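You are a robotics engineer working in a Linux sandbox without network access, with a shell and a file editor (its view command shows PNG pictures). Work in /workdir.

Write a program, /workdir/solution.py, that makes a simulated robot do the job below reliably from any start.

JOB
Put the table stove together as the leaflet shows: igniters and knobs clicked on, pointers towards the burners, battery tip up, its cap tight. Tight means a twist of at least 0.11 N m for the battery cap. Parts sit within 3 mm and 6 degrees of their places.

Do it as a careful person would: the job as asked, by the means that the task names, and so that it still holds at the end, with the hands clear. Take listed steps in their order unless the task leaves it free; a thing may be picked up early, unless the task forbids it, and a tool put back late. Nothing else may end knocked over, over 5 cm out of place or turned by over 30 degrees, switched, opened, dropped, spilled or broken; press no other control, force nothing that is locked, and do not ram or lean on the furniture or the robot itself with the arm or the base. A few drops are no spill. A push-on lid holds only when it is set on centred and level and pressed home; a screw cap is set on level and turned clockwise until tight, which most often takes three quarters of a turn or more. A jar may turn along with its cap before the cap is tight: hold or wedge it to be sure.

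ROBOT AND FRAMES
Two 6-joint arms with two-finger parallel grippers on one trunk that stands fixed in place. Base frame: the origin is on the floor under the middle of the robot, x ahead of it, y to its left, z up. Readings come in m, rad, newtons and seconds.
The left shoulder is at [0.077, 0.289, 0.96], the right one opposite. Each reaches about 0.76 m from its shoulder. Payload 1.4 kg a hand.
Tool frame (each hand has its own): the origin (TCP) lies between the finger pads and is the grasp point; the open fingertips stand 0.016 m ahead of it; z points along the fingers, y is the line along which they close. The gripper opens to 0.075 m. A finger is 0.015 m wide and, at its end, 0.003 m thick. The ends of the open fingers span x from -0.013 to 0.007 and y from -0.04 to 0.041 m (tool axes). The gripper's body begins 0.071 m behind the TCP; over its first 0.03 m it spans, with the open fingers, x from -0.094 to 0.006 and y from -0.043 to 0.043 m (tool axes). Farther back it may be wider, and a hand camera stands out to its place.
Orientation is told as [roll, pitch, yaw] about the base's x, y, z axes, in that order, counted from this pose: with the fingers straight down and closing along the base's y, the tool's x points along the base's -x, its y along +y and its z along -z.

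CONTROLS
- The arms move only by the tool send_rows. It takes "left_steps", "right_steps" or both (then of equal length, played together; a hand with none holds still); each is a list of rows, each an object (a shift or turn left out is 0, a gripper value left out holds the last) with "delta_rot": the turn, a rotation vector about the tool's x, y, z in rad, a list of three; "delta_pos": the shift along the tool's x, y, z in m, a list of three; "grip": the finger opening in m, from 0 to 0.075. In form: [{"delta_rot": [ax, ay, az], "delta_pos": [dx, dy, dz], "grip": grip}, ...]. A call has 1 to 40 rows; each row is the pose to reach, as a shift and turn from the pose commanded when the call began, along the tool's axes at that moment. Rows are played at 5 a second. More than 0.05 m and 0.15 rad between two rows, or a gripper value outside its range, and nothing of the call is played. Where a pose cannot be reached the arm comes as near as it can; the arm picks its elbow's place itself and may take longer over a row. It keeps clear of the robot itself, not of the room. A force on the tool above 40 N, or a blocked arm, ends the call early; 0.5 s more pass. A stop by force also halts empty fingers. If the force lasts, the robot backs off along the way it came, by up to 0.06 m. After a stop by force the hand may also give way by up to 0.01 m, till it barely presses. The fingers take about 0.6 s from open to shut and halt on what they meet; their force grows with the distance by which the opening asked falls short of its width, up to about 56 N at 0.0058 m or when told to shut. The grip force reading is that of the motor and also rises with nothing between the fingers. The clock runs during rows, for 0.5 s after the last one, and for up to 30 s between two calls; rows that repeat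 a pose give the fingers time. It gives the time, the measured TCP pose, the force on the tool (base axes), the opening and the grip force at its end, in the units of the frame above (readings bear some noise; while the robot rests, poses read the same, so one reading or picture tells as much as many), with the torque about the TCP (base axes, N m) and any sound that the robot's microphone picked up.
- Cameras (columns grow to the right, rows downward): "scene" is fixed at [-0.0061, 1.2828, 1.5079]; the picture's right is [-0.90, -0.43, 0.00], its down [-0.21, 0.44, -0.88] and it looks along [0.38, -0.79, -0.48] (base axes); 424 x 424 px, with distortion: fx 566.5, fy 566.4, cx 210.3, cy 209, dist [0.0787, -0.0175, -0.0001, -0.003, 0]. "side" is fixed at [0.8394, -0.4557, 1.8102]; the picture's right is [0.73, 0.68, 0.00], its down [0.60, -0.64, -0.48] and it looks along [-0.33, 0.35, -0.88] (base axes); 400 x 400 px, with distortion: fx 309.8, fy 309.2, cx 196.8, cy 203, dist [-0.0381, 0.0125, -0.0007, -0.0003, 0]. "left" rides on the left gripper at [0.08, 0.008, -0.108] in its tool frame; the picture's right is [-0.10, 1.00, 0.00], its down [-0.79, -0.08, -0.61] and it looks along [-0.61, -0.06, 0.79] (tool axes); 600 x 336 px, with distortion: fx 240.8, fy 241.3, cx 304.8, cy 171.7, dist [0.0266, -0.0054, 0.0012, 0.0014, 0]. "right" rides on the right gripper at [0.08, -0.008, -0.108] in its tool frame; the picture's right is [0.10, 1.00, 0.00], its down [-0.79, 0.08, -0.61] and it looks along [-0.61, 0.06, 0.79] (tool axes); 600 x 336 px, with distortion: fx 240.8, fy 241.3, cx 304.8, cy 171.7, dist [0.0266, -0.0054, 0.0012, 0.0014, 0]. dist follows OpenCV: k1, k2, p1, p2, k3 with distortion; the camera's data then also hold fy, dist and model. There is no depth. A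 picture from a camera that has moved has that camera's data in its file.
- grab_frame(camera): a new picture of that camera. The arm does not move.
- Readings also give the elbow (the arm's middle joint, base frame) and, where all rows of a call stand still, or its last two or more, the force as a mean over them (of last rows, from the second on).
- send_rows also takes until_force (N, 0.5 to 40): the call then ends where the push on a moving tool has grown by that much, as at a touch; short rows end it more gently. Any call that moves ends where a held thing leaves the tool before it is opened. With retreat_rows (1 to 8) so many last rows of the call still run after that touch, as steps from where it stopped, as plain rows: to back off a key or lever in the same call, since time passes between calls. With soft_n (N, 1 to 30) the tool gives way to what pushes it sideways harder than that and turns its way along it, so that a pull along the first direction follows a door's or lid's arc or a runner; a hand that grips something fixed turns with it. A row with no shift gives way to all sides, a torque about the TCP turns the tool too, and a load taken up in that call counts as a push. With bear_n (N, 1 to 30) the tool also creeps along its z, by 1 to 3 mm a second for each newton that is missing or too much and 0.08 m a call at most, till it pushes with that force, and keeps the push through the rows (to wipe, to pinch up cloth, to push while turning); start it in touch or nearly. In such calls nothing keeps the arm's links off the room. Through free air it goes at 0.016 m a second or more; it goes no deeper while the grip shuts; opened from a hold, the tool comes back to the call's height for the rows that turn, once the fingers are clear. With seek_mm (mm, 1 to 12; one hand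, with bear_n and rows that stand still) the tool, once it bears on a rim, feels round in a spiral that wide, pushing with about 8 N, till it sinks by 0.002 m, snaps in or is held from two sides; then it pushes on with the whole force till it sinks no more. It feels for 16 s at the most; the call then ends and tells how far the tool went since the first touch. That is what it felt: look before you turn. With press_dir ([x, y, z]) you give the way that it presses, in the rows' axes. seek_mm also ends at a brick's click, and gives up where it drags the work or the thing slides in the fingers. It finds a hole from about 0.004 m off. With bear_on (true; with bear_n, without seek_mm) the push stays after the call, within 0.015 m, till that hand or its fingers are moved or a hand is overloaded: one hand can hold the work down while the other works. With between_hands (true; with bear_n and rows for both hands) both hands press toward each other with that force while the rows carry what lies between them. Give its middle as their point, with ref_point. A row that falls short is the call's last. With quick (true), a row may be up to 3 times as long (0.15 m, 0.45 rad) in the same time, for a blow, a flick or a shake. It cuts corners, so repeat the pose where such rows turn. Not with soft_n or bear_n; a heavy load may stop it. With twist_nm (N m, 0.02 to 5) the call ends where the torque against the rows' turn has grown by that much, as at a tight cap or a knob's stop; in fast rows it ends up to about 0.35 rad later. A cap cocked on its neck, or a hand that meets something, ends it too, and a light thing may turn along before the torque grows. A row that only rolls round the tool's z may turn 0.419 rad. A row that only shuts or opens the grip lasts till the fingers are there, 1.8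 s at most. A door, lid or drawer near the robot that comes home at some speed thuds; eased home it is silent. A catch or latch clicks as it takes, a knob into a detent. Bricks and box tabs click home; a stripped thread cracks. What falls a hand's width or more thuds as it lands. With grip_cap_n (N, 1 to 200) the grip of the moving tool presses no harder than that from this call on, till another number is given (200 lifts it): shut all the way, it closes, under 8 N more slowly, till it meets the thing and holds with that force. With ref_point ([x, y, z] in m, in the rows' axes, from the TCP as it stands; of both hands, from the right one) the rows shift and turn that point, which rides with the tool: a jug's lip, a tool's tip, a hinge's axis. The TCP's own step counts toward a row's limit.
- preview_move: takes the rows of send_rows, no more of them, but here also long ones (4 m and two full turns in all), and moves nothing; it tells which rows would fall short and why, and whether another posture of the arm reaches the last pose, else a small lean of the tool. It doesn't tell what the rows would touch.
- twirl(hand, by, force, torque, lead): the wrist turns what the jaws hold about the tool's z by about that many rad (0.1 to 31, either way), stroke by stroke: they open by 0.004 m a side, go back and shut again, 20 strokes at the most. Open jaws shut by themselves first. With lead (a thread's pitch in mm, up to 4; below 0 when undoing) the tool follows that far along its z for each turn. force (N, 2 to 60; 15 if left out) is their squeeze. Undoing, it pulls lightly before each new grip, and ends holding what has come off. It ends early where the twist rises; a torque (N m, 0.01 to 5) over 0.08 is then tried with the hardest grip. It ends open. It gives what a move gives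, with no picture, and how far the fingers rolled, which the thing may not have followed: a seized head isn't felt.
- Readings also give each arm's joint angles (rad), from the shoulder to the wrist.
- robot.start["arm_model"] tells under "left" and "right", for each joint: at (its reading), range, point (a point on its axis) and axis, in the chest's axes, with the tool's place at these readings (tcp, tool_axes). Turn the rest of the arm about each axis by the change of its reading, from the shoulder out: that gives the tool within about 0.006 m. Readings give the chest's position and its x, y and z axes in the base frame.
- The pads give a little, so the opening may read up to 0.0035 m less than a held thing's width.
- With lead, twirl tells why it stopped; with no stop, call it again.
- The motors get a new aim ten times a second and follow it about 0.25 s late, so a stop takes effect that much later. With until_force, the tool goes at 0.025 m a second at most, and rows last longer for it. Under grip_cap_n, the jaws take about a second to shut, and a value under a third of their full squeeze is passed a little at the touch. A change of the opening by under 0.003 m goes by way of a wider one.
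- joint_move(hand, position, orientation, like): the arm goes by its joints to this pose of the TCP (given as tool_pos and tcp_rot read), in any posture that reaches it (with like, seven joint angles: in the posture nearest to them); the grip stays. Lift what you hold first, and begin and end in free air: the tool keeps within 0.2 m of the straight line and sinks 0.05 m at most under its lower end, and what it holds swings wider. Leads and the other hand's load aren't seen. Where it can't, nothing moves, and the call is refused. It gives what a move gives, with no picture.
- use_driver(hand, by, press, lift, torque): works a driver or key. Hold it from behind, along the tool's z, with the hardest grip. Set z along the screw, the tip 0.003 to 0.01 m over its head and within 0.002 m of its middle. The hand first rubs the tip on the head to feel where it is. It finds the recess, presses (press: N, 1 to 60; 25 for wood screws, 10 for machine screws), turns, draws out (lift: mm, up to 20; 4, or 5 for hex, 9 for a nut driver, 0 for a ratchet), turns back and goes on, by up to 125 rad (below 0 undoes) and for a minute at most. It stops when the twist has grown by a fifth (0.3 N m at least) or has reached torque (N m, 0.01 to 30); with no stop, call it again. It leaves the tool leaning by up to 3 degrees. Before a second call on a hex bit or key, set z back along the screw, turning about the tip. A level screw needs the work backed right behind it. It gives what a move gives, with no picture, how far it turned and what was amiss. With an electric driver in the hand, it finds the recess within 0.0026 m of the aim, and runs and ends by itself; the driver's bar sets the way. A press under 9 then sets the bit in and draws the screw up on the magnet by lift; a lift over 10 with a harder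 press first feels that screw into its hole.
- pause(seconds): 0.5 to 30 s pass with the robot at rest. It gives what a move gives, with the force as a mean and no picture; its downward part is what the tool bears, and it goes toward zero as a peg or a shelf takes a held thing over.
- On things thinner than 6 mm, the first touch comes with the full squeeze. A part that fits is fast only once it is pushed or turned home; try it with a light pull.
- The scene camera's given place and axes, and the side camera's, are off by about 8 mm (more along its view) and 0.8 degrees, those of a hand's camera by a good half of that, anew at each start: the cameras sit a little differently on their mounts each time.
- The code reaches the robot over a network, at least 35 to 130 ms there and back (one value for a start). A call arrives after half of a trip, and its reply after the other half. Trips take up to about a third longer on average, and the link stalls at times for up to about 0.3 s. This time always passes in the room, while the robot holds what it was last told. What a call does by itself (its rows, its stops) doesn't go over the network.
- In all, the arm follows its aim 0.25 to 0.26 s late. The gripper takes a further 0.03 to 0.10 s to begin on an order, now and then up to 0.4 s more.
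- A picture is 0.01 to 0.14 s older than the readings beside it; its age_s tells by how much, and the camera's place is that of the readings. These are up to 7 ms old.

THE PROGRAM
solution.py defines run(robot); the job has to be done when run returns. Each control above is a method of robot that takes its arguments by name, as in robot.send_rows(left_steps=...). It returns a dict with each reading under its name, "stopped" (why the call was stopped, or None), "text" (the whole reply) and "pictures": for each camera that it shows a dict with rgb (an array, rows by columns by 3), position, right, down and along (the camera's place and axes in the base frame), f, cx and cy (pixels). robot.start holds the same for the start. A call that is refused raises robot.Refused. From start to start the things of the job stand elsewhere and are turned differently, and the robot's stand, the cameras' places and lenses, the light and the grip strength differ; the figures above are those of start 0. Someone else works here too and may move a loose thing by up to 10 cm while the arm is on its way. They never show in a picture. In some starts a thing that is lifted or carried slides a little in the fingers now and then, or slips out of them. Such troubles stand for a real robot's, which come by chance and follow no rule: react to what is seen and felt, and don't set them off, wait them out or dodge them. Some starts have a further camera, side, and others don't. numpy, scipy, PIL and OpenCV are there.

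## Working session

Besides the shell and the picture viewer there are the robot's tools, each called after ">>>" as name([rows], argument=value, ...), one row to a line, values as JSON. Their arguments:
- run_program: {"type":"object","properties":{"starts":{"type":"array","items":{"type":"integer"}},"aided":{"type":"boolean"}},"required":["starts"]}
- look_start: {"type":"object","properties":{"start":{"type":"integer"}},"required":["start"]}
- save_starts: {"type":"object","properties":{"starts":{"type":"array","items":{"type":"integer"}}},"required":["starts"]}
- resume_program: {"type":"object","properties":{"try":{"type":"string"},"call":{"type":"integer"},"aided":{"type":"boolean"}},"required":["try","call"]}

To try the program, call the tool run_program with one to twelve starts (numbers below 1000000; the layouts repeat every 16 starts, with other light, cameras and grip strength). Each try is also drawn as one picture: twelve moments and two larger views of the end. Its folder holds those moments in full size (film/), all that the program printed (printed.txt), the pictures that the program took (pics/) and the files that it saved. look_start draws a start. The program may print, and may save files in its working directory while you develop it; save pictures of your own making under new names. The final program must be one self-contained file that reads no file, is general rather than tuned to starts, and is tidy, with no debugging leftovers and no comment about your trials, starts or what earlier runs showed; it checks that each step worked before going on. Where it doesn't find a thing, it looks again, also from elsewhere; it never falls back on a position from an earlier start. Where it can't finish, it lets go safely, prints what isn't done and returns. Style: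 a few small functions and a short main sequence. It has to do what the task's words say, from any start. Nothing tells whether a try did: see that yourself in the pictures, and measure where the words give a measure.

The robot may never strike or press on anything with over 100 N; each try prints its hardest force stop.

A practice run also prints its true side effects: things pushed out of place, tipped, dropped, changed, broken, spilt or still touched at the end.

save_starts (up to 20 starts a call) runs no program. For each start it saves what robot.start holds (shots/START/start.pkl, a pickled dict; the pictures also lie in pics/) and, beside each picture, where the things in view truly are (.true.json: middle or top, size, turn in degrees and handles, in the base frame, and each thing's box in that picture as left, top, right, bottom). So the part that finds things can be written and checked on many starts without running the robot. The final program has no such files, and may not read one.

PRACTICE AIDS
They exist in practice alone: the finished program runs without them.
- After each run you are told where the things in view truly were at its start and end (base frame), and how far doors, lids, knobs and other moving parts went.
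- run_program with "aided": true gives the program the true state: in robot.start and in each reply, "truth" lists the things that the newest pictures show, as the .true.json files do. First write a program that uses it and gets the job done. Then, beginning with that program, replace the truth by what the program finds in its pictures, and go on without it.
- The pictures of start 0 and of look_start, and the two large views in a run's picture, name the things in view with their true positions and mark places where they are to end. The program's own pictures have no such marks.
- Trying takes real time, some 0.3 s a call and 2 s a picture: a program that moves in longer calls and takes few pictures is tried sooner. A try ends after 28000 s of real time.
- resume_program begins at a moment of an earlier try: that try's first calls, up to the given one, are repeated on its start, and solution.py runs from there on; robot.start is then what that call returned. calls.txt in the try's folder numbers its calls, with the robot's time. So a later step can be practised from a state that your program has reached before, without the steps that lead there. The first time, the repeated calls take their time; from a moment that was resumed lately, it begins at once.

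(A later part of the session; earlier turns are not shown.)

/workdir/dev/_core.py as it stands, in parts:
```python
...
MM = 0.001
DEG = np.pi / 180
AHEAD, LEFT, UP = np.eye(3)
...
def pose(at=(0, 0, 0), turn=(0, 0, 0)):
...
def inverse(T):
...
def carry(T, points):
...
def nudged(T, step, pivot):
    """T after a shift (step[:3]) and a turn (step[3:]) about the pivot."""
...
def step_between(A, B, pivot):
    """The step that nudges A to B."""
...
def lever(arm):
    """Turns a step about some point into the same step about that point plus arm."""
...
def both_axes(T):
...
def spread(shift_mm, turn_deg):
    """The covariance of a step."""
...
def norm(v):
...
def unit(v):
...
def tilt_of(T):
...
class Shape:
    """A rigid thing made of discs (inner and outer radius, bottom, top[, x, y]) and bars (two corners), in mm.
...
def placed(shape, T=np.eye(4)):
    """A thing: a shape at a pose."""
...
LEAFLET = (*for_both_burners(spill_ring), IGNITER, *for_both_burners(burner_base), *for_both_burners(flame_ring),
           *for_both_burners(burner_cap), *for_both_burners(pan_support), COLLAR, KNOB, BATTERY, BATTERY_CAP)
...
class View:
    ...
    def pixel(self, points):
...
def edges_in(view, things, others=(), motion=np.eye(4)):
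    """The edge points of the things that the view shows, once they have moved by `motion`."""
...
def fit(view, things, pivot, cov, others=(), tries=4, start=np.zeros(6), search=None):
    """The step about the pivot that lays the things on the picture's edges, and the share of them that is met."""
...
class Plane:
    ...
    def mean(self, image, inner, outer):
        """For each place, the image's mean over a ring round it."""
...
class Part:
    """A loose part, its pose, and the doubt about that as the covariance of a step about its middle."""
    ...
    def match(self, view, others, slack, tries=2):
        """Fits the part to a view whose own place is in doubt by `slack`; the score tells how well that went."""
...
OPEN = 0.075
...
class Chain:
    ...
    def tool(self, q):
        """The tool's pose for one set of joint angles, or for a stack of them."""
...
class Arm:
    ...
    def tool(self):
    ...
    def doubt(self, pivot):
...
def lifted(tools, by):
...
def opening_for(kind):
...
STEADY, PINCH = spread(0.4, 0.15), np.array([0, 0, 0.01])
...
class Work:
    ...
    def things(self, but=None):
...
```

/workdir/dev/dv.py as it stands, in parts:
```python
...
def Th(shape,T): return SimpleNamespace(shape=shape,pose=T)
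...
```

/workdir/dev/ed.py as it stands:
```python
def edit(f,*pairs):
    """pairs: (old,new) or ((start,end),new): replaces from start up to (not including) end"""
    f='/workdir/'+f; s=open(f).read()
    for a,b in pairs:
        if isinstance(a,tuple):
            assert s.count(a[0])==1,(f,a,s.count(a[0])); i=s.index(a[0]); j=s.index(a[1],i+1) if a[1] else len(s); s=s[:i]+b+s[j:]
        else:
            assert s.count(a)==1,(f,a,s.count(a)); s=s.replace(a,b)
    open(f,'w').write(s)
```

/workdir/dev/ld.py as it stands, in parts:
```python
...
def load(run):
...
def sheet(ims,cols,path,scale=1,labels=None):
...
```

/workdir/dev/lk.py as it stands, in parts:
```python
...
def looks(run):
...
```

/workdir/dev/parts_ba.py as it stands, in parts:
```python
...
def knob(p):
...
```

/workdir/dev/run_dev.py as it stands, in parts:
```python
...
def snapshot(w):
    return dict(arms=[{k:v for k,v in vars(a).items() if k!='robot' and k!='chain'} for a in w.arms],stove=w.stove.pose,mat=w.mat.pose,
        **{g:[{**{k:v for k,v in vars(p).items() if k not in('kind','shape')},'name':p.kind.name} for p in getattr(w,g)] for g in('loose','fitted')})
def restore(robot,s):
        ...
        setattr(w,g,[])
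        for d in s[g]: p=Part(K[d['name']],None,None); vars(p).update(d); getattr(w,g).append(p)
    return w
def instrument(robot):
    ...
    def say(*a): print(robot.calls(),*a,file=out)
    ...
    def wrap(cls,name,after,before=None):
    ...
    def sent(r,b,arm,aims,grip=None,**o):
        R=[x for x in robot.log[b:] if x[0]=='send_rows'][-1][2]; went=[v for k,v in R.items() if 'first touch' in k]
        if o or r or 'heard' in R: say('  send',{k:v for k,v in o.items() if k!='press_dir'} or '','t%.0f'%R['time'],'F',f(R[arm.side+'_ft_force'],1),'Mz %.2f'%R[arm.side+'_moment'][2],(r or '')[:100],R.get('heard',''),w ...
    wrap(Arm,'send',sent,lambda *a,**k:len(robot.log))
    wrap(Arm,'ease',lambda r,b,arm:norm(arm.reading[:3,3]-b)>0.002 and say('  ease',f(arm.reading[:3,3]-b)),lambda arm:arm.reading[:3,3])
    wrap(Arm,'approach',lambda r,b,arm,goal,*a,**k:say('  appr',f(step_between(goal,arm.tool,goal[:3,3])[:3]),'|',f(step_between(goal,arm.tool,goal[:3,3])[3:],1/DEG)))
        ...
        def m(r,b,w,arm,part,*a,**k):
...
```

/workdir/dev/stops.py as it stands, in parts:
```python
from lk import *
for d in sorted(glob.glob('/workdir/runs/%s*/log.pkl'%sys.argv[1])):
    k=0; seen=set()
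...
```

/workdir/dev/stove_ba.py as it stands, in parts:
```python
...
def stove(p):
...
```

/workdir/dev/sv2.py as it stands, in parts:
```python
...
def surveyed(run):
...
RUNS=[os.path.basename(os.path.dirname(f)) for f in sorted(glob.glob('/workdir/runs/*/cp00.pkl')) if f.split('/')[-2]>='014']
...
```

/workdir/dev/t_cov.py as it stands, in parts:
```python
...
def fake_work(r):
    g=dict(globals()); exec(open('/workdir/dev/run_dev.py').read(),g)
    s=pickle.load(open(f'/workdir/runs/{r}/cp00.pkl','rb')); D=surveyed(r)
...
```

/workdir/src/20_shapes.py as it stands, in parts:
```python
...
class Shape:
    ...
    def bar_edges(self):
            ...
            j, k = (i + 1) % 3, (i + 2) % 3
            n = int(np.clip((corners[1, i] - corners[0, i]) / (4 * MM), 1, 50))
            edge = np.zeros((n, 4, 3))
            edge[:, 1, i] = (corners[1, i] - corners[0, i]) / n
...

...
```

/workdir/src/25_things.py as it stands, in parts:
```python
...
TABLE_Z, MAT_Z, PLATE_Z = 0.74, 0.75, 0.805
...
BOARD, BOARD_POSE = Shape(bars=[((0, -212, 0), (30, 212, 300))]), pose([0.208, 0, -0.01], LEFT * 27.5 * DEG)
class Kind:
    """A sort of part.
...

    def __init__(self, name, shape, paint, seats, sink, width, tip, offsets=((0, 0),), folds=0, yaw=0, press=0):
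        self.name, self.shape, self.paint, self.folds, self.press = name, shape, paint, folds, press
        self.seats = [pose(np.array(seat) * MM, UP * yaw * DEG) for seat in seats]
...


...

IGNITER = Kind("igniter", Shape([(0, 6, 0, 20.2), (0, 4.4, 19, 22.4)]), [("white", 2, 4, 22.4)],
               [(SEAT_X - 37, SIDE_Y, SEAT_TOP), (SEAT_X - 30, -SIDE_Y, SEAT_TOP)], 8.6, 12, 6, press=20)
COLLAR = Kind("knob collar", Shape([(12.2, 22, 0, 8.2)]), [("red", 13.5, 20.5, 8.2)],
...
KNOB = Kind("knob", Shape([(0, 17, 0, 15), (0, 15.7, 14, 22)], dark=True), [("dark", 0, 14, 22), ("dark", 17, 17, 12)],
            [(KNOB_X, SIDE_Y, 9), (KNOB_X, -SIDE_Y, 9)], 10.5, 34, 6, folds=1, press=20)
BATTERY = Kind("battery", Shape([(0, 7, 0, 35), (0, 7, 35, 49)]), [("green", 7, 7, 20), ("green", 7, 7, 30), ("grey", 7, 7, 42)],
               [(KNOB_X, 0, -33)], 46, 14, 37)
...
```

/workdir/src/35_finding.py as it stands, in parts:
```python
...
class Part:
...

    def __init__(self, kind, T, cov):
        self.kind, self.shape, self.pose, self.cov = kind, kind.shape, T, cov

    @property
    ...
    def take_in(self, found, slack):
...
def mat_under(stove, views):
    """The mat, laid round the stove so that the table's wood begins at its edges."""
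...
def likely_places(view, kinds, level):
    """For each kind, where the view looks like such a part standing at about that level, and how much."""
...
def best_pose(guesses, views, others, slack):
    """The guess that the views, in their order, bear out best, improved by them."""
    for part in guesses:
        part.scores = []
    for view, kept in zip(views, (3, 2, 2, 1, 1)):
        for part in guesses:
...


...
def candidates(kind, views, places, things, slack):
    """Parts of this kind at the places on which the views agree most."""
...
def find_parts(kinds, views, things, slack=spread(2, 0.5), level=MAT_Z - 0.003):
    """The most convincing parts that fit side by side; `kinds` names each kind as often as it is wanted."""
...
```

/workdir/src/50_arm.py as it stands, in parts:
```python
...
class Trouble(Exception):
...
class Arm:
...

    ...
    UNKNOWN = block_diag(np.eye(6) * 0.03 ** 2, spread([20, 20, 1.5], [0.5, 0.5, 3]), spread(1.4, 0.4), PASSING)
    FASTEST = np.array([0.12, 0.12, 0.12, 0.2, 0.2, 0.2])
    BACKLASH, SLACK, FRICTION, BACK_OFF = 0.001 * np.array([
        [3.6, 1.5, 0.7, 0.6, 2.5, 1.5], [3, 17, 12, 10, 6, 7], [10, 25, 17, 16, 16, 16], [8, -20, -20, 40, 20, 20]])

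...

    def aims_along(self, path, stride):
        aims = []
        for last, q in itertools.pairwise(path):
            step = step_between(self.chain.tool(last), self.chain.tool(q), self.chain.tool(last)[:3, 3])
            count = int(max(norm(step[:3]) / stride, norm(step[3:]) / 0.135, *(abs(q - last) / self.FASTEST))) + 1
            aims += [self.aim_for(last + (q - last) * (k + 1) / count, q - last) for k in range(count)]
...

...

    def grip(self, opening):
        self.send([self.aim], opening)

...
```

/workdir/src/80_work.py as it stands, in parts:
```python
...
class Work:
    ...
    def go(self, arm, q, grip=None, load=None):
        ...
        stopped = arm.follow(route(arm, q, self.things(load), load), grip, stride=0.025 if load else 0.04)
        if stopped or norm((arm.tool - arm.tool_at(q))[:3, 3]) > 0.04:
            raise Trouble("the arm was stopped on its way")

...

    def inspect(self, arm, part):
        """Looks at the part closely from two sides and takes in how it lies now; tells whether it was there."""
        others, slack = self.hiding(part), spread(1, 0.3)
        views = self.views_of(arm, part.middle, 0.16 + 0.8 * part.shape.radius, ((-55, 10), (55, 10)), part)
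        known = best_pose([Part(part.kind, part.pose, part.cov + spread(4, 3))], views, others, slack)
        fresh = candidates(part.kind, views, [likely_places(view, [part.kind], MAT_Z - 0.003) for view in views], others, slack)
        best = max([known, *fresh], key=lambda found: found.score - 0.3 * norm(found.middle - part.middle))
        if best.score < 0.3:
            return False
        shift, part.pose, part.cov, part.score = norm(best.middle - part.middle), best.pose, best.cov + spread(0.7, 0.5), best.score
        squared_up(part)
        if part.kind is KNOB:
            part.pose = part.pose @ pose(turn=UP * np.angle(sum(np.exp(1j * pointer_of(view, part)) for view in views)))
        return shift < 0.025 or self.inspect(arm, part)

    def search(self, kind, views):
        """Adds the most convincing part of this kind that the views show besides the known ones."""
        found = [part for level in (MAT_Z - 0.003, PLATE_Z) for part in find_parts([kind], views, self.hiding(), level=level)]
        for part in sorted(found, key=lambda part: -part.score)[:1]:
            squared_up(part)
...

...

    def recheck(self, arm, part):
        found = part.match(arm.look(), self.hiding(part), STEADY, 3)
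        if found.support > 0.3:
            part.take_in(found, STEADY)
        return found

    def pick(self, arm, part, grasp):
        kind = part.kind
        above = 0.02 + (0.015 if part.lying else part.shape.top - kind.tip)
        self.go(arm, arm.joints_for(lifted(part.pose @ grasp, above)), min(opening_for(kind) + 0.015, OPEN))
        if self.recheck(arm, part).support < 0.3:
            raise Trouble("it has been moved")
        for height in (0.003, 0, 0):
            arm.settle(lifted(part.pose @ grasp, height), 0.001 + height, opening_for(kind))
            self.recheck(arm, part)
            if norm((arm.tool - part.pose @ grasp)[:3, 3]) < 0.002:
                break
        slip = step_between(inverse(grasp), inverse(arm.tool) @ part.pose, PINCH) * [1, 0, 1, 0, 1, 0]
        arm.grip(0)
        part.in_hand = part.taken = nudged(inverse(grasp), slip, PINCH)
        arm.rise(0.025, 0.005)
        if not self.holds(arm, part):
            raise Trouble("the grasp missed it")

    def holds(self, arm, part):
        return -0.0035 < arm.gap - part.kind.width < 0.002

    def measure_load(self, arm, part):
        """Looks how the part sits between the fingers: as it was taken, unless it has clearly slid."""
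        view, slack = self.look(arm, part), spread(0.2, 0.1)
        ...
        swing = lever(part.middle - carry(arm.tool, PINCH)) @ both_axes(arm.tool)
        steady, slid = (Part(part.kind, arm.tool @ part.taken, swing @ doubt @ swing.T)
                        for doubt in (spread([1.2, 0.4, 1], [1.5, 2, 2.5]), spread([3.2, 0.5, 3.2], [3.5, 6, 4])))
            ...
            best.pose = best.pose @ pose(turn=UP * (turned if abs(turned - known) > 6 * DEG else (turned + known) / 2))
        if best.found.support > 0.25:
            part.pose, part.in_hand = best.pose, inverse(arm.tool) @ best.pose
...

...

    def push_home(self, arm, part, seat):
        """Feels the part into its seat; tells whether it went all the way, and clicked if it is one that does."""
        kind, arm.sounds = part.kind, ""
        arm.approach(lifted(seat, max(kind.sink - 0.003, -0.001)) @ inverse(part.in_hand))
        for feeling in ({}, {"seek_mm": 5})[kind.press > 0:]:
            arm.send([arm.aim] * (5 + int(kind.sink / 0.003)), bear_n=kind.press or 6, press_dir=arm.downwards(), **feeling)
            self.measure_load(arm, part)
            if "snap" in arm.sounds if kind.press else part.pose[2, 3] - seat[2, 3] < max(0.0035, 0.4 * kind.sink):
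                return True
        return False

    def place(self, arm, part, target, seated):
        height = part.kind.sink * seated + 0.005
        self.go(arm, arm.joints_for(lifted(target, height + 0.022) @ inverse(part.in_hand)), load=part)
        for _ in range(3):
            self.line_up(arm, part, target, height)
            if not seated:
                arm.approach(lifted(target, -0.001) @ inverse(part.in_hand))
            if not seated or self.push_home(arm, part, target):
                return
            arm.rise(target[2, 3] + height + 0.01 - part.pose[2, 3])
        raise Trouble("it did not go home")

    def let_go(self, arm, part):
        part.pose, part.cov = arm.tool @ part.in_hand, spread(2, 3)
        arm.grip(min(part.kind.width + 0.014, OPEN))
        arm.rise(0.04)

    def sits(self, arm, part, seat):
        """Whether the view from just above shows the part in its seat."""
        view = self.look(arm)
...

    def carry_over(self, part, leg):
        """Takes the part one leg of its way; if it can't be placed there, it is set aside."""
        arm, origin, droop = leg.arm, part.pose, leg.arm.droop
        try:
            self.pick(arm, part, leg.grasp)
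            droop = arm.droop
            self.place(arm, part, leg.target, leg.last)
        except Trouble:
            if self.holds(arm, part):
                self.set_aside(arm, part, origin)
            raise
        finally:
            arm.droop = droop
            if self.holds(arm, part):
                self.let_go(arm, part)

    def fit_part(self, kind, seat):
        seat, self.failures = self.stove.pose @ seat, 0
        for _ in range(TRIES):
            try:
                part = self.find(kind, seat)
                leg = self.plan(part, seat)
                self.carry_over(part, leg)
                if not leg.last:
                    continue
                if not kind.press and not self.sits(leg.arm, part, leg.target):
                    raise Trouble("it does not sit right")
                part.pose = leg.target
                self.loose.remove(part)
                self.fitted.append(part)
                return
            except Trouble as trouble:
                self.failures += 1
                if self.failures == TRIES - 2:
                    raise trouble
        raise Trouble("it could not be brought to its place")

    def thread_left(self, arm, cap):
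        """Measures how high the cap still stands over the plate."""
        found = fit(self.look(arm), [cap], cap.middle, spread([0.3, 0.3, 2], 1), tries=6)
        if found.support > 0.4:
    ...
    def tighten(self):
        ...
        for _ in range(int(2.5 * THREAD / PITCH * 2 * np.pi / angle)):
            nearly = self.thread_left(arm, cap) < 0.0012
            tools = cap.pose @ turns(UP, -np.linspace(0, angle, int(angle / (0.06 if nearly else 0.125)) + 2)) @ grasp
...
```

View /workdir/v/a.png

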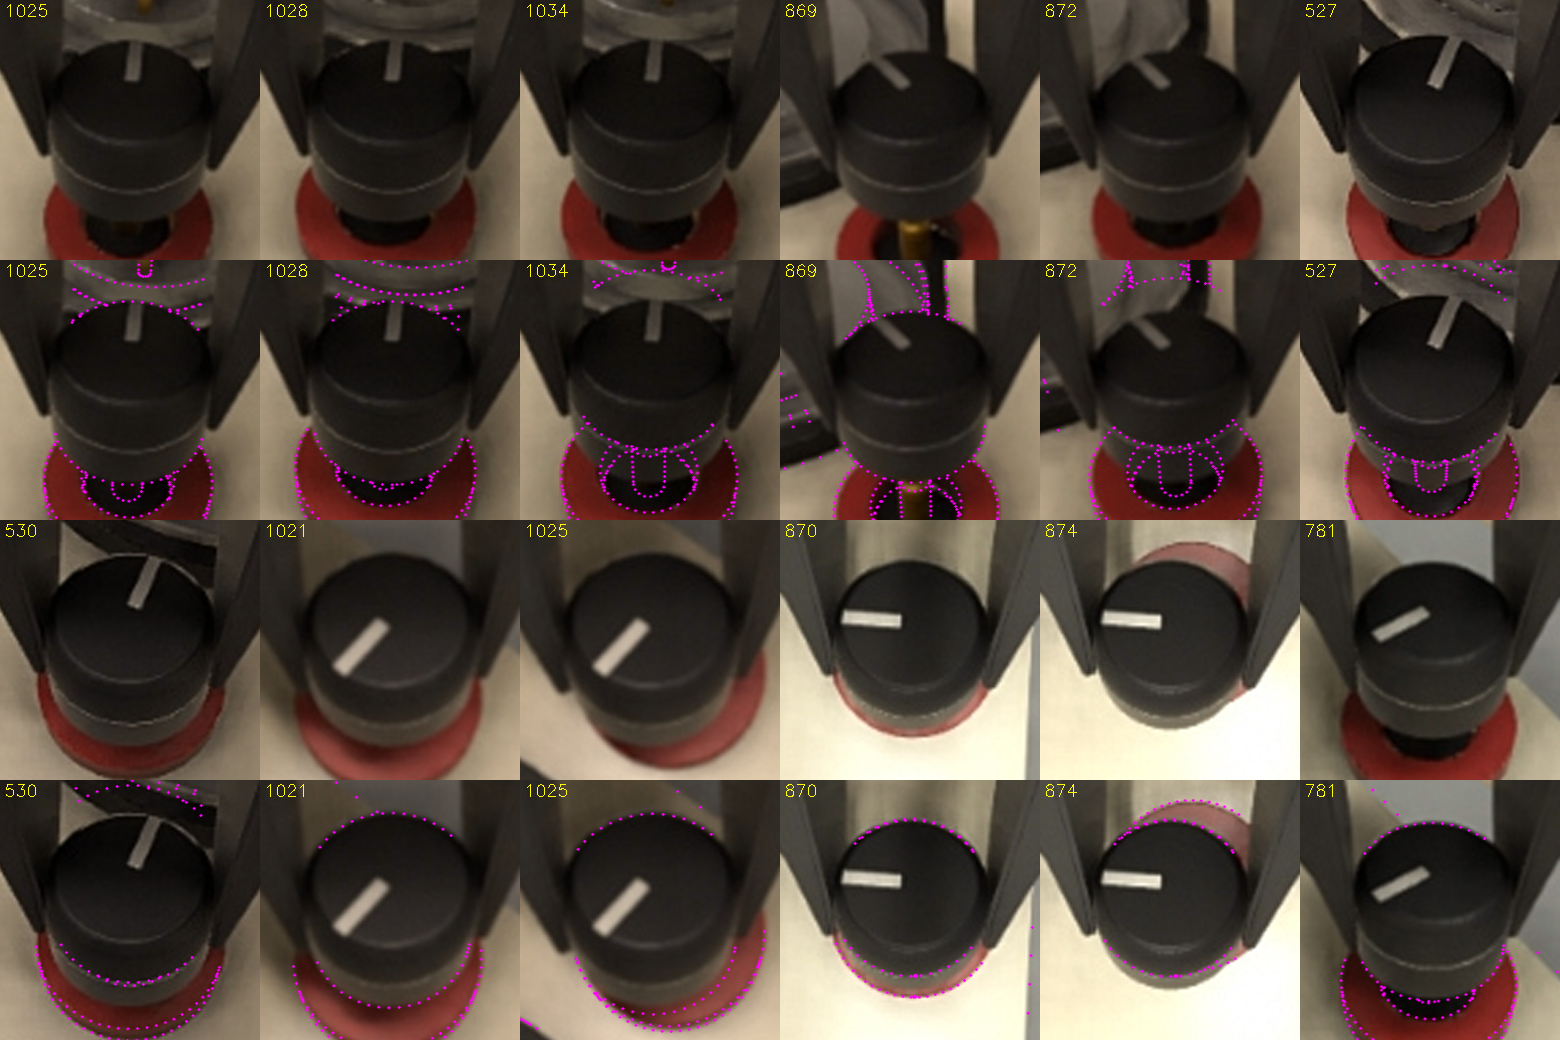

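```bash
cd /workdir; cat > dev/held.py <<'E'
"""close views of a kind from the runs: (run,k,tag,view,pose)"""
from lk import *
def close_views(name,runs,tags=('load','recheck')):
    f='/workdir/dev/cache/close_%s_%s.pkl'%(name.replace(' ','_'),runs)
    if not os.path.exists(f):
        out=[]
        for r in sorted(glob.glob('/workdir/runs/%s*/log.pkl'%runs)):
            r=r.split('/')[-2]
            for k,L in looks(r).items():
                if L.tag in tags and L.things[-1][0]==name: out.append((r[-4:],k,L))
        pickle.dump(out,open(f,'wb'))
    return pickle.load(open(f,'rb'))
def big(v,T,shape=None,half=0.022,size=390,mid=0.011):
    p=carry(T,UP*mid); c=v.pixel(p); h=half*v.lens['f']/((p-v.eye)@v.camera[:3,2]); k=size/2/h
    im=cv2.warpAffine(v.rgb,np.array([[-k,0,size/2+k*c[0]],[0,-k,size/2+k*c[1]]]),(size,size),flags=cv2.INTER_CUBIC)
    im=np.uint8(255*(im/max(np.percentile(im,99),1)).clip(0,1)**0.7)
    if shape:
        for u in size/2-k*(v.pixel(edges_in(v,[Th(shape,T)]).points)-c): cv2.circle(im,tuple(np.round(u*16).astype(int)),14,(255,0,255),-1,cv2.LINE_AA,4)
    return im
E
python - <<'E'
import sys; sys.path.insert(0,'/workdir/dev')
from held import *
ims=[]
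for name in('knob','igniter'):
    C=close_views(name,'014'); el=np.array([np.degrees(np.arccos(unit(c[2].meta[1][:3,3]-c[2].things[-1][1][:3,3])@c[2].things[-1][1][:3,2])) for c in C]); o=np.argsort(el); print(name,len(C),np.percentile(el,(0,25,50,75,100)))
    for i in o[[int(len(o)*x) for x in (.2,.6,.85,.97)]]:
        L=C[i][2]; ims.append(big(L.view,L.things[-1][1],None,0.024 if name=='knob' else 0.019)); print(C[i][:2],L.tag,el[i])
sheet(ims,4,'v/a.png',1)
E
```

```text
knob 240 [ 5.62 32.52 37.03 41.67 80.75]
('1010', 461) recheck 29.57095331351705
('1021', 565) recheck 39.49359109351476
('1015', 872) load 44.0577978927325
('1009', 932) load 77.44927350186191
igniter 88 [ 6.44 40.78 43.15 48.88 69.05]
('1010', 118) recheck 40.21759472416484
('1021', 172) load 44.19685232950122
('1016', 151) recheck 52.28944948568226
('1009', 134) load 69.02326278825667
```

View /workdir/v/a.png

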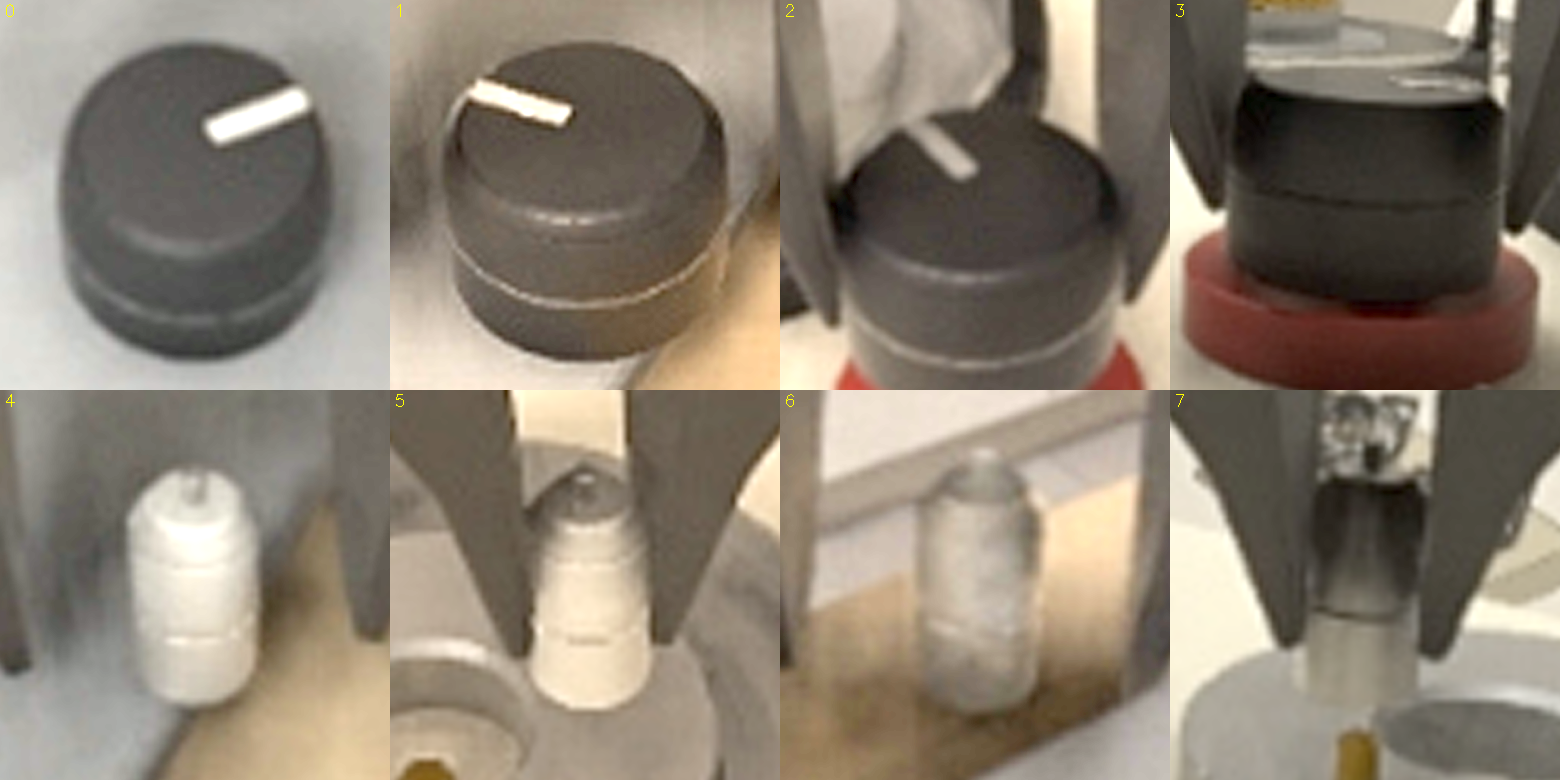

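```bash
cd /workdir; cat > dev/t_kn.py <<'E'
from held import *
name=sys.argv[1]
C=[c for c in close_views(name,'014') if c[2].tag=='recheck']; kind=[k for k in LEAFLET if k.name==name][0]; V=[]
for r,k,L in C[::2 if name=='knob' else 1]:
    v=L.view; T=L.things[-1][1]; P=Part(kind,T,spread(1,1))
    if P.match(v,[],spread(.4,.15)).support>(0.6 if name=='knob' else .42): V.append((v,T))
print(len(V))
if name=='knob':
    P0=dict(seam=10,sh=19,rt=15,top=22,p0=3,p1=15.8,w=1.4,ph=22.5,rs=17)
    mk=lambda p:Shape([(0,p['rs'],0,p['seam']),(0,17,p['seam'],p['sh']),(0,p['rt'],p['sh']-1,p['top'])],[((p['p0'],-p['w'],20),(p['p1'],p['w'],p['ph']))])
else:
    P0=dict(seam=9.5,sh=19,rt=4.4,top=22,w=1.0,ph=26,r=6)
    mk=lambda p:Shape([(0,p['r'],0,p['seam']),(0,p['r'],p['seam'],p['sh']),(0,p['rt'],p['sh']-1,p['top']),(0,p['w'],20,p['ph'])])
def ev(p,keep=False):
    S=mk(p); s=[]
    for i,(v,T) in enumerate(V):
        piv=carry(T,UP*.011); f=fit(v,[Th(S,T)],piv,spread(.8,[.7,.7,3]),tries=0); s.append(f.support)
        if keep: V[i]=(v,nudged(T,f.step*0.5,piv))
    return np.mean(s)
p=dict(P0); best=ev(p); print(best)
for st in(.8,.4,.25):
    for k in p:
        for d in(st,-st):
            while True:
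                q={**p,k:p[k]+d*(.4 if k in('w','rs','r') else 1)}; e=ev(q)
                if e>best+1e-4: p,best=q,e
                else: break
    print(best,{k:round(x,2) for k,x in p.items()})
sheet([big(v,nudged(T,fit(v,[Th(mk(p),T)],carry(T,UP*.011),spread(.8,[.7,.7,3]),tries=0).step,carry(T,UP*.011)),mk(p),0.024 if name=='knob' else .019,260) for v,T in V[::len(V)//6][:6]],6,'v/%s.png'%name,1)
E
python dev/t_kn.py knob & python dev/t_kn.py igniter > /tmp/o; wait; cat /tmp/o; python -c "
import cv2,numpy as np; cv2.imwrite('v/a.png',np.vstack([cv2.imread('v/knob.png'),cv2.imread('v/igniter.png')]))"
```

```text
33
0.5625736703523777
0.5739037715132373 {'seam': 10, 'sh': 17.4, 'rt': 15, 'top': 22, 'p0': 2.2, 'p1': 15.8, 'w': 1.4, 'ph': 22.5, 'rs': 17}
0.5824260568870745 {'seam': 9.6, 'sh': 17.4, 'rt': 15, 'top': 22, 'p0': 1.8, 'p1': 15.8, 'w': 1.56, 'ph': 22.9, 'rs': 17.16}
0.583908616817374 {'seam': 9.6, 'sh': 17.65, 'rt': 15, 'top': 22, 'p0': 1.8, 'p1': 15.3, 'w': 1.66, 'ph': 22.9, 'rs': 17.16}
33
0.47915594412710905
0.516491691686134 {'seam': 11.1, 'sh': 19.8, 'rt': 4.4, 'top': 22, 'w': 1.0, 'ph': 25.2, 'r': 6}
0.5315163226884219 {'seam': 11.1, 'sh': 19.8, 'rt': 4.0, 'top': 22, 'w': 0.84, 'ph': 24.8, 'r': 6}
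0.533683091723657 {'seam': 10.6, 'sh': 19.55, 'rt': 4.0, 'top': 22, 'w': 0.84, 'ph': 24.55, 'r': 6}
```

View /workdir/v/a.png

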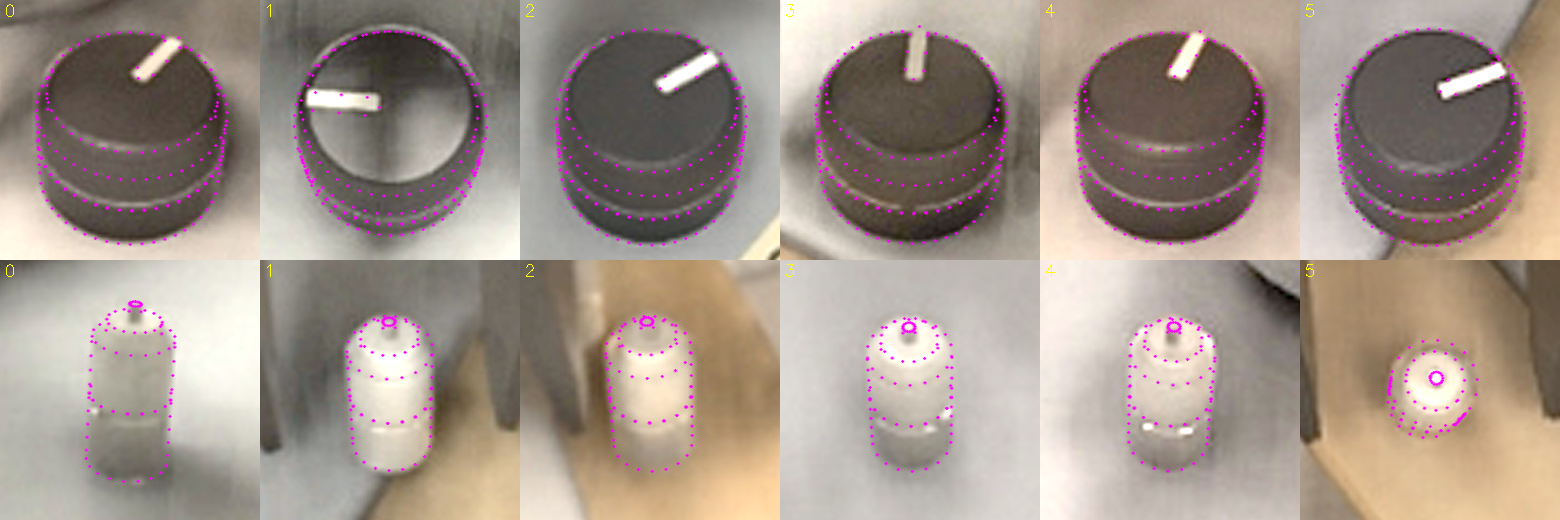

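```bash
cd /workdir; cat > /tmp/e5.py <<'E'
import sys; sys.path.insert(0,'/workdir/dev')
from ed import edit
edit('src/20_shapes.py',
('''            n = int(np.clip((corners[1, i] - corners[0, i]) / (4 * MM), 1, 50))
''','''            n = int(np.interp((corners[1, i] - corners[0, i]) / MM, (2, 14, 40, 200), (1, 9, 10, 50)))
'''))
edit('src/25_things.py',
('''Shape([(0, 6, 0, 20.2), (0, 4.4, 19, 22.4)]), [("white", 2, 4, 22.4)],''','''Shape([(0, 6, 0, 10), (0, 5.9, 9, 19.6), (0, 4.1, 19, 22), (0, 0.9, 20, 25)]), [("white", 2, 4, 22)],'''),
('''BATTERY = Kind(''','''KNOB_IN_DETAIL = Shape([(0, 17.1, 0, 9.8), (0, 17, 9, 18), (0, 15, 17, 22)], [((2, -1.55, 20), (15.4, 1.55, 22.8))])
BATTERY = Kind('''))
edit('src/35_finding.py',
('''    def __init__(self, kind, T, cov):
        self.kind, self.shape, self.pose, self.cov = kind, kind.shape, T, cov
''','''    def __init__(self, kind, T, cov, shape=None):
        self.kind, self.shape, self.pose, self.cov = kind, shape or kind.shape, T, cov
'''))
E
python /tmp/e5.py; cat > dev/t_kn2.py <<'E'
from held import *
name=sys.argv[1]; kind=[k for k in LEAFLET if k.name==name][0]; S=KNOB_IN_DETAIL if name=='knob' else kind.shape
C=close_views(name,'014'); prev=None
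for r,k,L in C:
    if L.tag=='recheck': prev=None; continue
    v=L.view; old=inverse(v.tool)@L.things[-1][1]
    if prev is None: taken=old; print('\n',r,k,end=': ')
    prev=k; mid=carry(v.tool@taken,UP*S.top/2); swing=lever(mid-carry(v.tool,PINCH))@both_axes(v.tool); G=[]
    for doubt,tries in((spread([1.2,.4,1],[1.5,2,2.5]),2),(spread([3.2,.5,3.2],[3.5,6,4]),6)):
        g=Part(kind,v.tool@taken,swing@doubt@swing.T,S); g.f=g.match(v,[],spread(.2,.1),tries); g.take_in(g.f,spread(.2,.1)); G.append(g)
    b=G[int(G[1].f.support>G[0].f.support+.08)]; d=step_between(v.tool@taken,b.pose,carry(v.tool@taken,[0,0,0])); d=np.r_[d[:3]@(v.tool@taken)[:3,:3],d[3:]]
    o=(L.things[-1][1]-v.tool@taken)[:3,3]
    print('%s%.0f(%.1f,%.1f/%.1f)y%.0f'%('S' if b is G[1] else '',b.f.support*100,norm(d[:2])*1e3,d[2]*1e3,o[2]*1e3,d[5]/DEG),end=' ')
E
python dev/t_kn2.py knob | cut -c1-250
```

```text
 1008 1017: 56(1.3,-0.3/-0.0)y1 56(1.3,-0.3/-0.0)y1 56(1.3,-0.4/-0.0)y1 54(1.4,-0.3/2.4)y1 55(1.3,-0.3/2.6)y1 56(1.3,-0.3/2.2)y2 54(1.2,-0.3/2.3)y1 53(0.9,-0.3/0.4)y2 
 1008 1056: 57(0.0,0.5/-0.0)y0 52(0.1,0.5/-0.0)y0 55(0.1,0.5/-0.0)y0 63(0.0,0.5/-0.0)y0 
 1009 776: 57(0.5,0.3/0.0)y-0 59(0.3,0.4/0.0)y-0 62(0.2,0.4/-0.0)y-0 59(0.3,0.4/0.0)y0 60(0.3,0.4/-0.0)y0 61(0.3,0.4/0.0)y-0 59(0.3,0.4/-0.0)y-0 57(0.4,0.4/0.1)y0 58(0.3,0.4/0.0)y-0 59(0.3,0.4/0.0)y-0 61(0.4,0.3/0.0)y-0 58(0.3,0.4/0.0)y0 63(0.3,0.4/-
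 1009 834: 63(0.7,0.2/0.0)y-0 64(0.7,0.2/0.0)y0 59(0.6,0.2/0.1)y-0 68(1.0,0.5/0.1)y-0 
 1009 863: 62(0.2,-0.1/0.0)y0 60(0.2,-0.1/1.2)y0 59(0.1,-0.1/1.2)y0 63(2.3,0.8/1.1)y-1 64(2.3,0.9/1.1)y-1 58(0.1,-0.0/1.3)y-0 59(0.1,-0.1/1.2)y-0 61(2.3,0.8/1.1)y-1 62(2.3,0.7/1.2)y-1 59(0.1,-0.0/1.3)y-0 60(0.1,-0.1/1.2)y-0 63(2.3,0.9/1.1)y-1 63(2.2,
 1009 921: 50(0.2,0.0/0.0)y-0 54(0.0,-0.1/-0.1)y0 51(0.0,-0.1/-0.1)y0 43(0.4,0.5/-3.1)y0 
 1010 444: 58(0.4,0.3/-0.0)y-0 55(0.3,0.3/0.1)y-0 56(0.2,0.3/0.0)y-0 60(0.4,0.2/-0.1)y-0 
 1010 469: 53(0.3,0.2/0.0)y-0 49(0.3,0.2/0.1)y-0 53(0.2,0.2/0.0)y-0 61(0.1,0.2/0.0)y-0 
 1011 590: 51(0.4,0.2/0.0)y-0 53(0.3,0.2/0.1)y-0 55(0.5,0.1/-1.2)y-0 51(0.4,0.2/-1.4)y-0 61(0.4,0.2/-1.3)y-0 
 1011 619: 55(0.1,0.4/0.0)y1 53(0.1,0.4/0.0)y1 56(0.1,0.4/0.0)y1 59(0.1,0.3/-0.1)y0 
 1012 997: 57(0.2,0.3/0.0)y-0 53(0.2,0.3/0.0)y-0 55(0.2,0.4/0.1)y-0 65(0.8,0.9/0.5)y-1 
 1012 1023: 51(0.1,0.4/0.0)y0 55(0.2,0.4/0.1)y0 50(0.1,0.4/0.1)y0 50(0.2,0.4/4.0)y0 49(0.0,0.5/4.0)y0 59(0.2,0.4/4.0)y0 55(0.2,0.3/4.1)y0 50(0.1,0.5/3.9)y0 58(0.2,0.4/4.1)y0 52(0.1,0.4/4.5)y-0 52(0.2,0.4/4.3)y0 52(0.2,0.3/2.4)y0 50(0.3,0.4/2.7)y0 53(
 1012 1095: 58(0.6,0.2/0.0)y-0 55(0.6,0.2/0.1)y-0 59(0.5,0.2/0.1)y-0 69(0.7,0.2/-0.1)y-0 
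 1013 482: 47(0.0,0.2/0.0)y1 46(0.2,0.2/-0.0)y0 45(0.2,0.3/0.0)y0 51(0.2,0.2/0.1)y-0 
 1013 513: 53(0.1,0.4/0.0)y0 51(0.1,0.4/-0.0)y0 54(0.2,0.5/-0.0)y1 59(0.3,0.5/-0.0)y1 
 1014 906: 55(0.6,0.3/-0.0)y0 57(0.5,0.3/0.0)y0 59(0.4,0.3/0.0)y0 65(0.6,0.3/-0.1)y-0 
 1014 1007: 52(0.1,0.1/0.0)y-1 44(0.2,0.1/0.0)y-1 49(0.3,0.0/0.0)y-1 55(0.2,0.1/-0.0)y-1 
 1015 867: 55(0.2,0.4/0.0)y-0 49(0.2,0.3/-0.1)y-0 49(0.3,0.3/5.5)y-0 53(0.2,0.2/5.4)y-0 54(0.4,0.3/5.5)y-0 51(0.3,0.3/5.4)y-1 49(0.2,0.4/5.7)y-0 56(0.4,0.4/5.4)y-0 52(0.3,0.3/5.3)y-1 57(0.5,0.4/5.4)y-0 49(0.3,0.3/5.5)y-0 56(0.1,0.3/5.1)y-1 57(0.1,0.3
 1015 930: 58(0.4,0.2/0.0)y-1 55(0.3,0.2/0.0)y-1 59(0.3,0.2/0.0)y-1 66(0.2,0.2/0.0)y-1 
 1016 1130: 54(0.3,0.4/0.0)y-0 56(0.2,0.4/0.0)y-0 56(0.2,0.4/0.0)y-0 63(0.2,0.4/-0.0)y-0 
 1016 1157: 50(0.4,0.2/0.0)y1 51(0.2,0.2/-0.0)y1 55(0.0,0.2/0.0)y1 63(0.5,0.2/0.1)y1 
 1018 525: S64(0.1,-0.6/-0.0)y-0 S67(0.2,-0.3/4.8)y-0 S68(0.2,-1.0/4.9)y-0 S69(0.2,-0.6/4.8)y-1 S68(0.2,-1.1/4.8)y-0 S70(0.2,-0.6/5.0)y0 S69(0.2,-0.9/4.9)y-0 S69(0.2,-0.6/4.9)y-1 S68(0.2,-0.9/4.9)y-0 S71(0.2,-0.5/4.9)y-0 S69(0.2,-1.1/5.0)y0 69(1.0,-0
 1021 514: 57(0.2,0.2/-0.0)y-0 59(0.2,0.2/-0.0)y-0 48(0.1,0.4/-2.6)y-0 53(0.2,0.3/-1.6)y-0 51(0.2,0.2/-1.8)y-0 49(0.4,0.3/-1.1)y0 40(0.2,0.5/-1.5)y0 48(0.3,0.4/-1.1)y0 50(0.4,0.4/-1.1)y-0 S33(0.7,5.6/-0.2)y3 
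 1021 569: 60(0.2,0.4/0.0)y0 59(0.2,0.5/-0.0)y0 60(0.2,0.5/-0.1)y0 65(0.1,0.5/0.0)y0 
```

```bash
cd /workdir; cat > /tmp/e6.py <<'E'
import sys; sys.path.insert(0,'/workdir/dev')
from ed import edit
edit('src/50_arm.py',
('''    FASTEST = np.array([0.12, 0.12, 0.12, 0.2, 0.2, 0.2])
''','''    FASTEST, STIFFNESS = np.repeat([[0.12, 0.2], [80, 20]], 3, axis=1)
'''),
('''    def aims_along(self, path, stride):
        aims = []
''','''    def aims_along(self, path, stride):
        if self.chain.room(path[-1]) < -0.06:
            raise Trouble("it is out of reach")
        aims = []
'''),
('''    def grip(self, opening):''','''    def push(self, q, force):
        """Aims beyond the joint angles q, so that the soft joints press there with the force, as far as they may give."""
        jacobian = self.jacobian(self.tool[:3, 3])
        give = force @ jacobian[:3] / self.STIFFNESS
        give /= max(1, *norm((jacobian @ give).reshape(2, 3)) / [0.125, 0.32])
        return self.send([self.aim_for(q + give)] * 4)

    def relax(self):
        self.send([self.reading] * 3)

    def grip(self, opening):'''))
edit('src/80_work.py',
(('    def inspect(self','    def search'),'''    def inspect(self, arm, part):
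        """Looks at the part closely from two sides and takes in how it lies now; tells whether it was there."""
        kind, others, slack = part.kind, self.hiding(part), spread(1, 0.3)
        views = self.views_of(arm, part.middle, 0.16 + 0.8 * part.shape.radius, ((-55, 10), (55, 10)), part)
        known = best_pose([Part(kind, part.pose, part.cov + spread(4, 3))], views, others, slack)
        fresh = candidates(kind, views, [likely_places(view, [kind], MAT_Z - 0.003) for view in views], others, slack)
        best = max([known, *fresh], key=lambda found: found.score - 0.3 * norm(found.middle - part.middle))
        if best.score < 0.3:
            return False
        shift, part.pose, part.cov, part.score = norm(best.middle - part.middle), best.pose, best.cov, best.score
        if kind is KNOB:
            part.pose = part.pose @ pose(turn=UP * np.angle(sum(np.exp(1j * pointer_of(view, part)) for view in views)))
            part.shape, part.cov = KNOB_IN_DETAIL, part.cov + spread(0.3, [0.5, 0.5, 4])
            best_pose([part], views, others, slack)
        part.cov = part.cov + spread(0.7, 0.5)
        squared_up(part)
        return shift < 0.025 or self.inspect(arm, part)

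'''),
(('    def recheck(self','    def holds'),'''    def recheck(self, arm, part):
        """Looks at the part from where the hand is; it has to be about where it was."""
        found = part.match(arm.look(), self.hiding(part), STEADY, 3)
        if found.support < 0.25:
            raise Trouble("it has been moved")
        part.take_in(found, STEADY)
        return found

    def pick(self, arm, part, grasp):
        kind = part.kind
        above = 0.02 + (0.015 if part.lying else part.shape.top - kind.tip)
        self.go(arm, arm.joints_for(lifted(part.pose @ grasp, above)), min(opening_for(kind) + 0.015, OPEN))
        arm.settle(lifted(part.pose @ grasp, above - 0.01), 0.004)
        self.recheck(arm, part)
        for height in (0.003, 0, 0):
            arm.settle(lifted(part.pose @ grasp, height), 0.001 + height, opening_for(kind))
            self.recheck(arm, part)
            if norm((arm.tool - part.pose @ grasp)[:3, 3]) < 0.002:
                break
        slip = step_between(inverse(grasp), inverse(arm.tool) @ part.pose, PINCH)
        if norm(slip[:3]) > 0.008:
            raise Trouble("the hand did not get to it")
        arm.grip(0)
        part.in_hand = part.taken = nudged(inverse(grasp), slip * [1, 0, 1, 0, 1, 0], PINCH)
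        arm.rise(0.03, 0.005)
        if not self.holds(arm, part):
            raise Trouble("the grasp missed it")

'''),
('Part(part.kind, arm.tool @ part.taken, swing @ doubt @ swing.T)','Part(part.kind, arm.tool @ part.taken, swing @ doubt @ swing.T, part.shape)'),
(('''        if part.kind is KNOB:
            turned''','        if best.found.support > 0.25'),''),
(('    def push_home(self','    def place'),'''    def push_home(self, arm, part, seat):
        """Feels the part into its seat; tells whether it went all the way, and clicked if it is one that does."""
        kind, arm.sounds = part.kind, ""
        arm.approach(lifted(seat, max(kind.sink - 0.003, -0.001)) @ inverse(part.in_hand))
        for feeling in ({"bear_n": 3}, {"bear_n": 8, "seek_mm": 5}):
            arm.send([arm.aim] * (5 + int(kind.sink / 0.003)), press_dir=arm.downwards(), **feeling)
            self.measure_load(arm, part)
            if "snap" in arm.sounds or part.pose[2, 3] - seat[2, 3] < max(0.0035, 0.4 * kind.sink):
                return not kind.clicks or self.click(arm)
        return False

    def click(self, arm):
        """Presses down, harder each time, till the part is heard to snap on."""
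        q = arm.q
        for force in (8, 13, 19, 25):
            if "snap" in arm.sounds or arm.push(q, -force * UP):
                break
        if arm.aim is not arm.reading:
            arm.relax()
        return "snap" in arm.sounds

'''),
(('    def let_go(self','    def sits'),'''    def let_go(self, arm, part):
        """Opens the hand, with no push or pull left in the arm, and lifts it clear."""
        part.pose, part.cov = arm.tool @ part.in_hand, spread(2, 3)
        arm.send([arm.aim_for(arm.q) if arm.droop.any() else arm.reading], opening_for(part.kind))
        arm.rise(0.04)

'''),
(('    def carry_over(self','    def thread_left'),'''    def carry_over(self, part, leg):
        """Takes the part one leg of its way; if it can't be placed there, it is set aside."""
        arm, origin = leg.arm, part.pose
        arm.droop = np.zeros(6)
        arm.failed.append(origin @ leg.grasp)
        try:
            self.pick(arm, part, leg.grasp)
            arm.failed[-1] = leg.target @ leg.grasp
            self.place(arm, part, leg.target, leg.last)
            arm.failed.pop()
        except Trouble:
            if self.holds(arm, part):
                self.set_aside(arm, part, origin)
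            raise
        finally:
            arm.droop = np.zeros(6)
            if self.holds(arm, part):
                self.let_go(arm, part)

    def fit_part(self, kind, seat):
        seat, troubles = self.stove.pose @ seat, []
        for arm in self.arms:
            arm.failed = []
        for _ in range(TRIES):
            try:
                part = self.find(kind, seat)
                leg = self.plan(part, seat)
                self.carry_over(part, leg)
                if not leg.last:
                    continue
                if "pop" in leg.arm.sounds if kind.clicks else not self.sits(leg.arm, part, leg.target):
                    raise Trouble("it does not sit right")
                part.pose = leg.target
                self.loose.remove(part)
                self.fitted.append(part)
                return
            except Trouble as trouble:
                troubles.append(trouble)
                if len(troubles) == TRIES - 2:
                    raise
        raise Trouble("it could not be brought to its place")

'''),
('''        arm.send([arm.aim_for(arm.q) if arm.droop.any() else arm.reading], opening_for(part.kind))
''','''        arm.send([arm.reading], opening_for(part.kind))
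'''),
('''        if stopped or norm((arm.tool - arm.tool_at(q))[:3, 3]) > 0.04:''','''        if stopped or norm((arm.tool - arm.tool_at(q))[:3, 3]) > 0.05:'''),
('self.thread_left(arm, cap) < 0.0012','self.thread_left(arm, cap) < 0.0017'))
edit('src/25_things.py',
('yaw=0, press=0):','yaw=0, clicks=False):'),('self.folds, self.press = name, shape, paint, folds, press','self.folds, self.clicks = name, shape, paint, folds, clicks'),
('8.6, 12, 6, press=20)','8.6, 12, 6, clicks=True)'),('folds=1, press=20)','folds=1, clicks=True)'))
edit('src/35_finding.py',
('''    for part in guesses:
        part.scores = []
''','''    for part in guesses:
        part.scores, part.score = [], 0
'''))
edit('dev/run_dev.py',
("    wrap(Arm,'ease',","    wrap(Arm,'push',lambda r,b,arm,q,F:say('  push',f(F,1),'F',f(robot.log[-1][2].get(arm.side+'_ft_force',0),1),'moved',f((arm.tool-b)[:3,3]),arm.sounds),lambda arm,q,F:arm.tool_at(q))\n    wrap(Arm,'ease',"),
("if k not in('kind','shape')},'name':p.kind.name}","if k not in('kind','shape')},'name':p.kind.name,'detail':p.shape is not p.kind.shape}"),
("vars(p).update(d); getattr(w,g)","vars(p).update(d); p.shape=KNOB_IN_DETAIL if d.get('detail') else p.shape; getattr(w,g)"),
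("if o or r or 'heard' in R:","if o or r or R.get('heard'):"))
E
python /tmp/e6.py
cat > dev/t_find.py <<'E'
from mos import *
def check(D,parts,L):
    T=[(t['name'],t['p']) for t in D.truth]; miss=[]; used=set()
    for n,p in T:
        c=[q for q in parts if q.kind.name==n and norm((q.middle-p)[:2])<0.012]
        if c: used.add(id(c[0]))
        else: miss.append(n)
    low=sorted((q for q in parts if id(q) in used),key=lambda q:q.score)[:2]
    rest=['%s %.2f (%.0f,%.0f)%s'%(q.kind.name,q.score,*carry(inverse(D.M),q.middle)[:2]*1e3,' t%.0f'%(tilt_of(q.pose)/DEG) if tilt_of(q.pose)>.1 else '') for q in parts if id(q) not in used]
    print('L%d'%L,len(parts),'MISS' if miss else '',*miss,'| low',*['%s %.2f'%(q.kind.name[-9:],q.score) for q in low],'| other:',', '.join(rest),flush=True)
if __name__=='__main__':
    for r in [r for r in RUNS if r.startswith(sys.argv[1])][int(sys.argv[2])::int(sys.argv[3])]:
        D=surveyed(r); m=mat_under(D.stove,D.views)
        check(D,find_parts([k for k in LEAFLET for _ in k.seats],D.views,[D.stove,placed(BOARD,m.pose@BOARD_POSE)]),int(r[-4:])%16)
E
python dev/t_find.py 016 0 2 > /tmp/o & python dev/t_find.py 016 1 2; wait; cat /tmp/o
```

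```text
L3 17 MISS large burner base | low igniter 0.45 rner base 0.62 | other: knob 0.65 (282,-243), battery cap 0.38 (258,8) t21, igniter 0.49 (611,-31)
L8 17  | low igniter 0.39 lame ring 0.39 | other: knob 0.75 (376,-471), battery cap 0.67 (353,203)
L11 17 MISS igniter | low urner cap 0.50 lame ring 0.52 | other: knob 0.82 (523,-317), battery cap 0.72 (442,-224), igniter 0.40 (398,-202)
L14 17 MISS igniter | low rner base 0.49 pill ring 0.57 | other: battery cap 0.68 (351,-49), igniter 0.26 (375,288), igniter 0.26 (378,492) t91
L1 18  | low igniter 0.50 rner base 0.59 | other: knob 0.85 (472,-234), battery cap 0.74 (451,235), igniter 0.46 (540,-166)
L5 16 MISS small burner cap | low igniter 0.28 rner base 0.54 | other: battery cap 0.75 (401,7), knob 0.63 (533,-472)
L9 18 MISS igniter | low rner base 0.57 rner base 0.61 | other: knob 0.71 (418,-16), battery cap 0.68 (354,-42), igniter 0.50 (347,69), igniter 0.27 (722,81)
L12 18  | low igniter 0.39 lame ring 0.50 | other: knob 0.83 (353,-453), battery cap 0.68 (251,-271), igniter 0.38 (290,-104)
L15 18  | low igniter 0.47 knob 0.49 | other: knob 0.75 (298,-30), battery cap 0.71 (281,-367), igniter 0.42 (246,-97)
```

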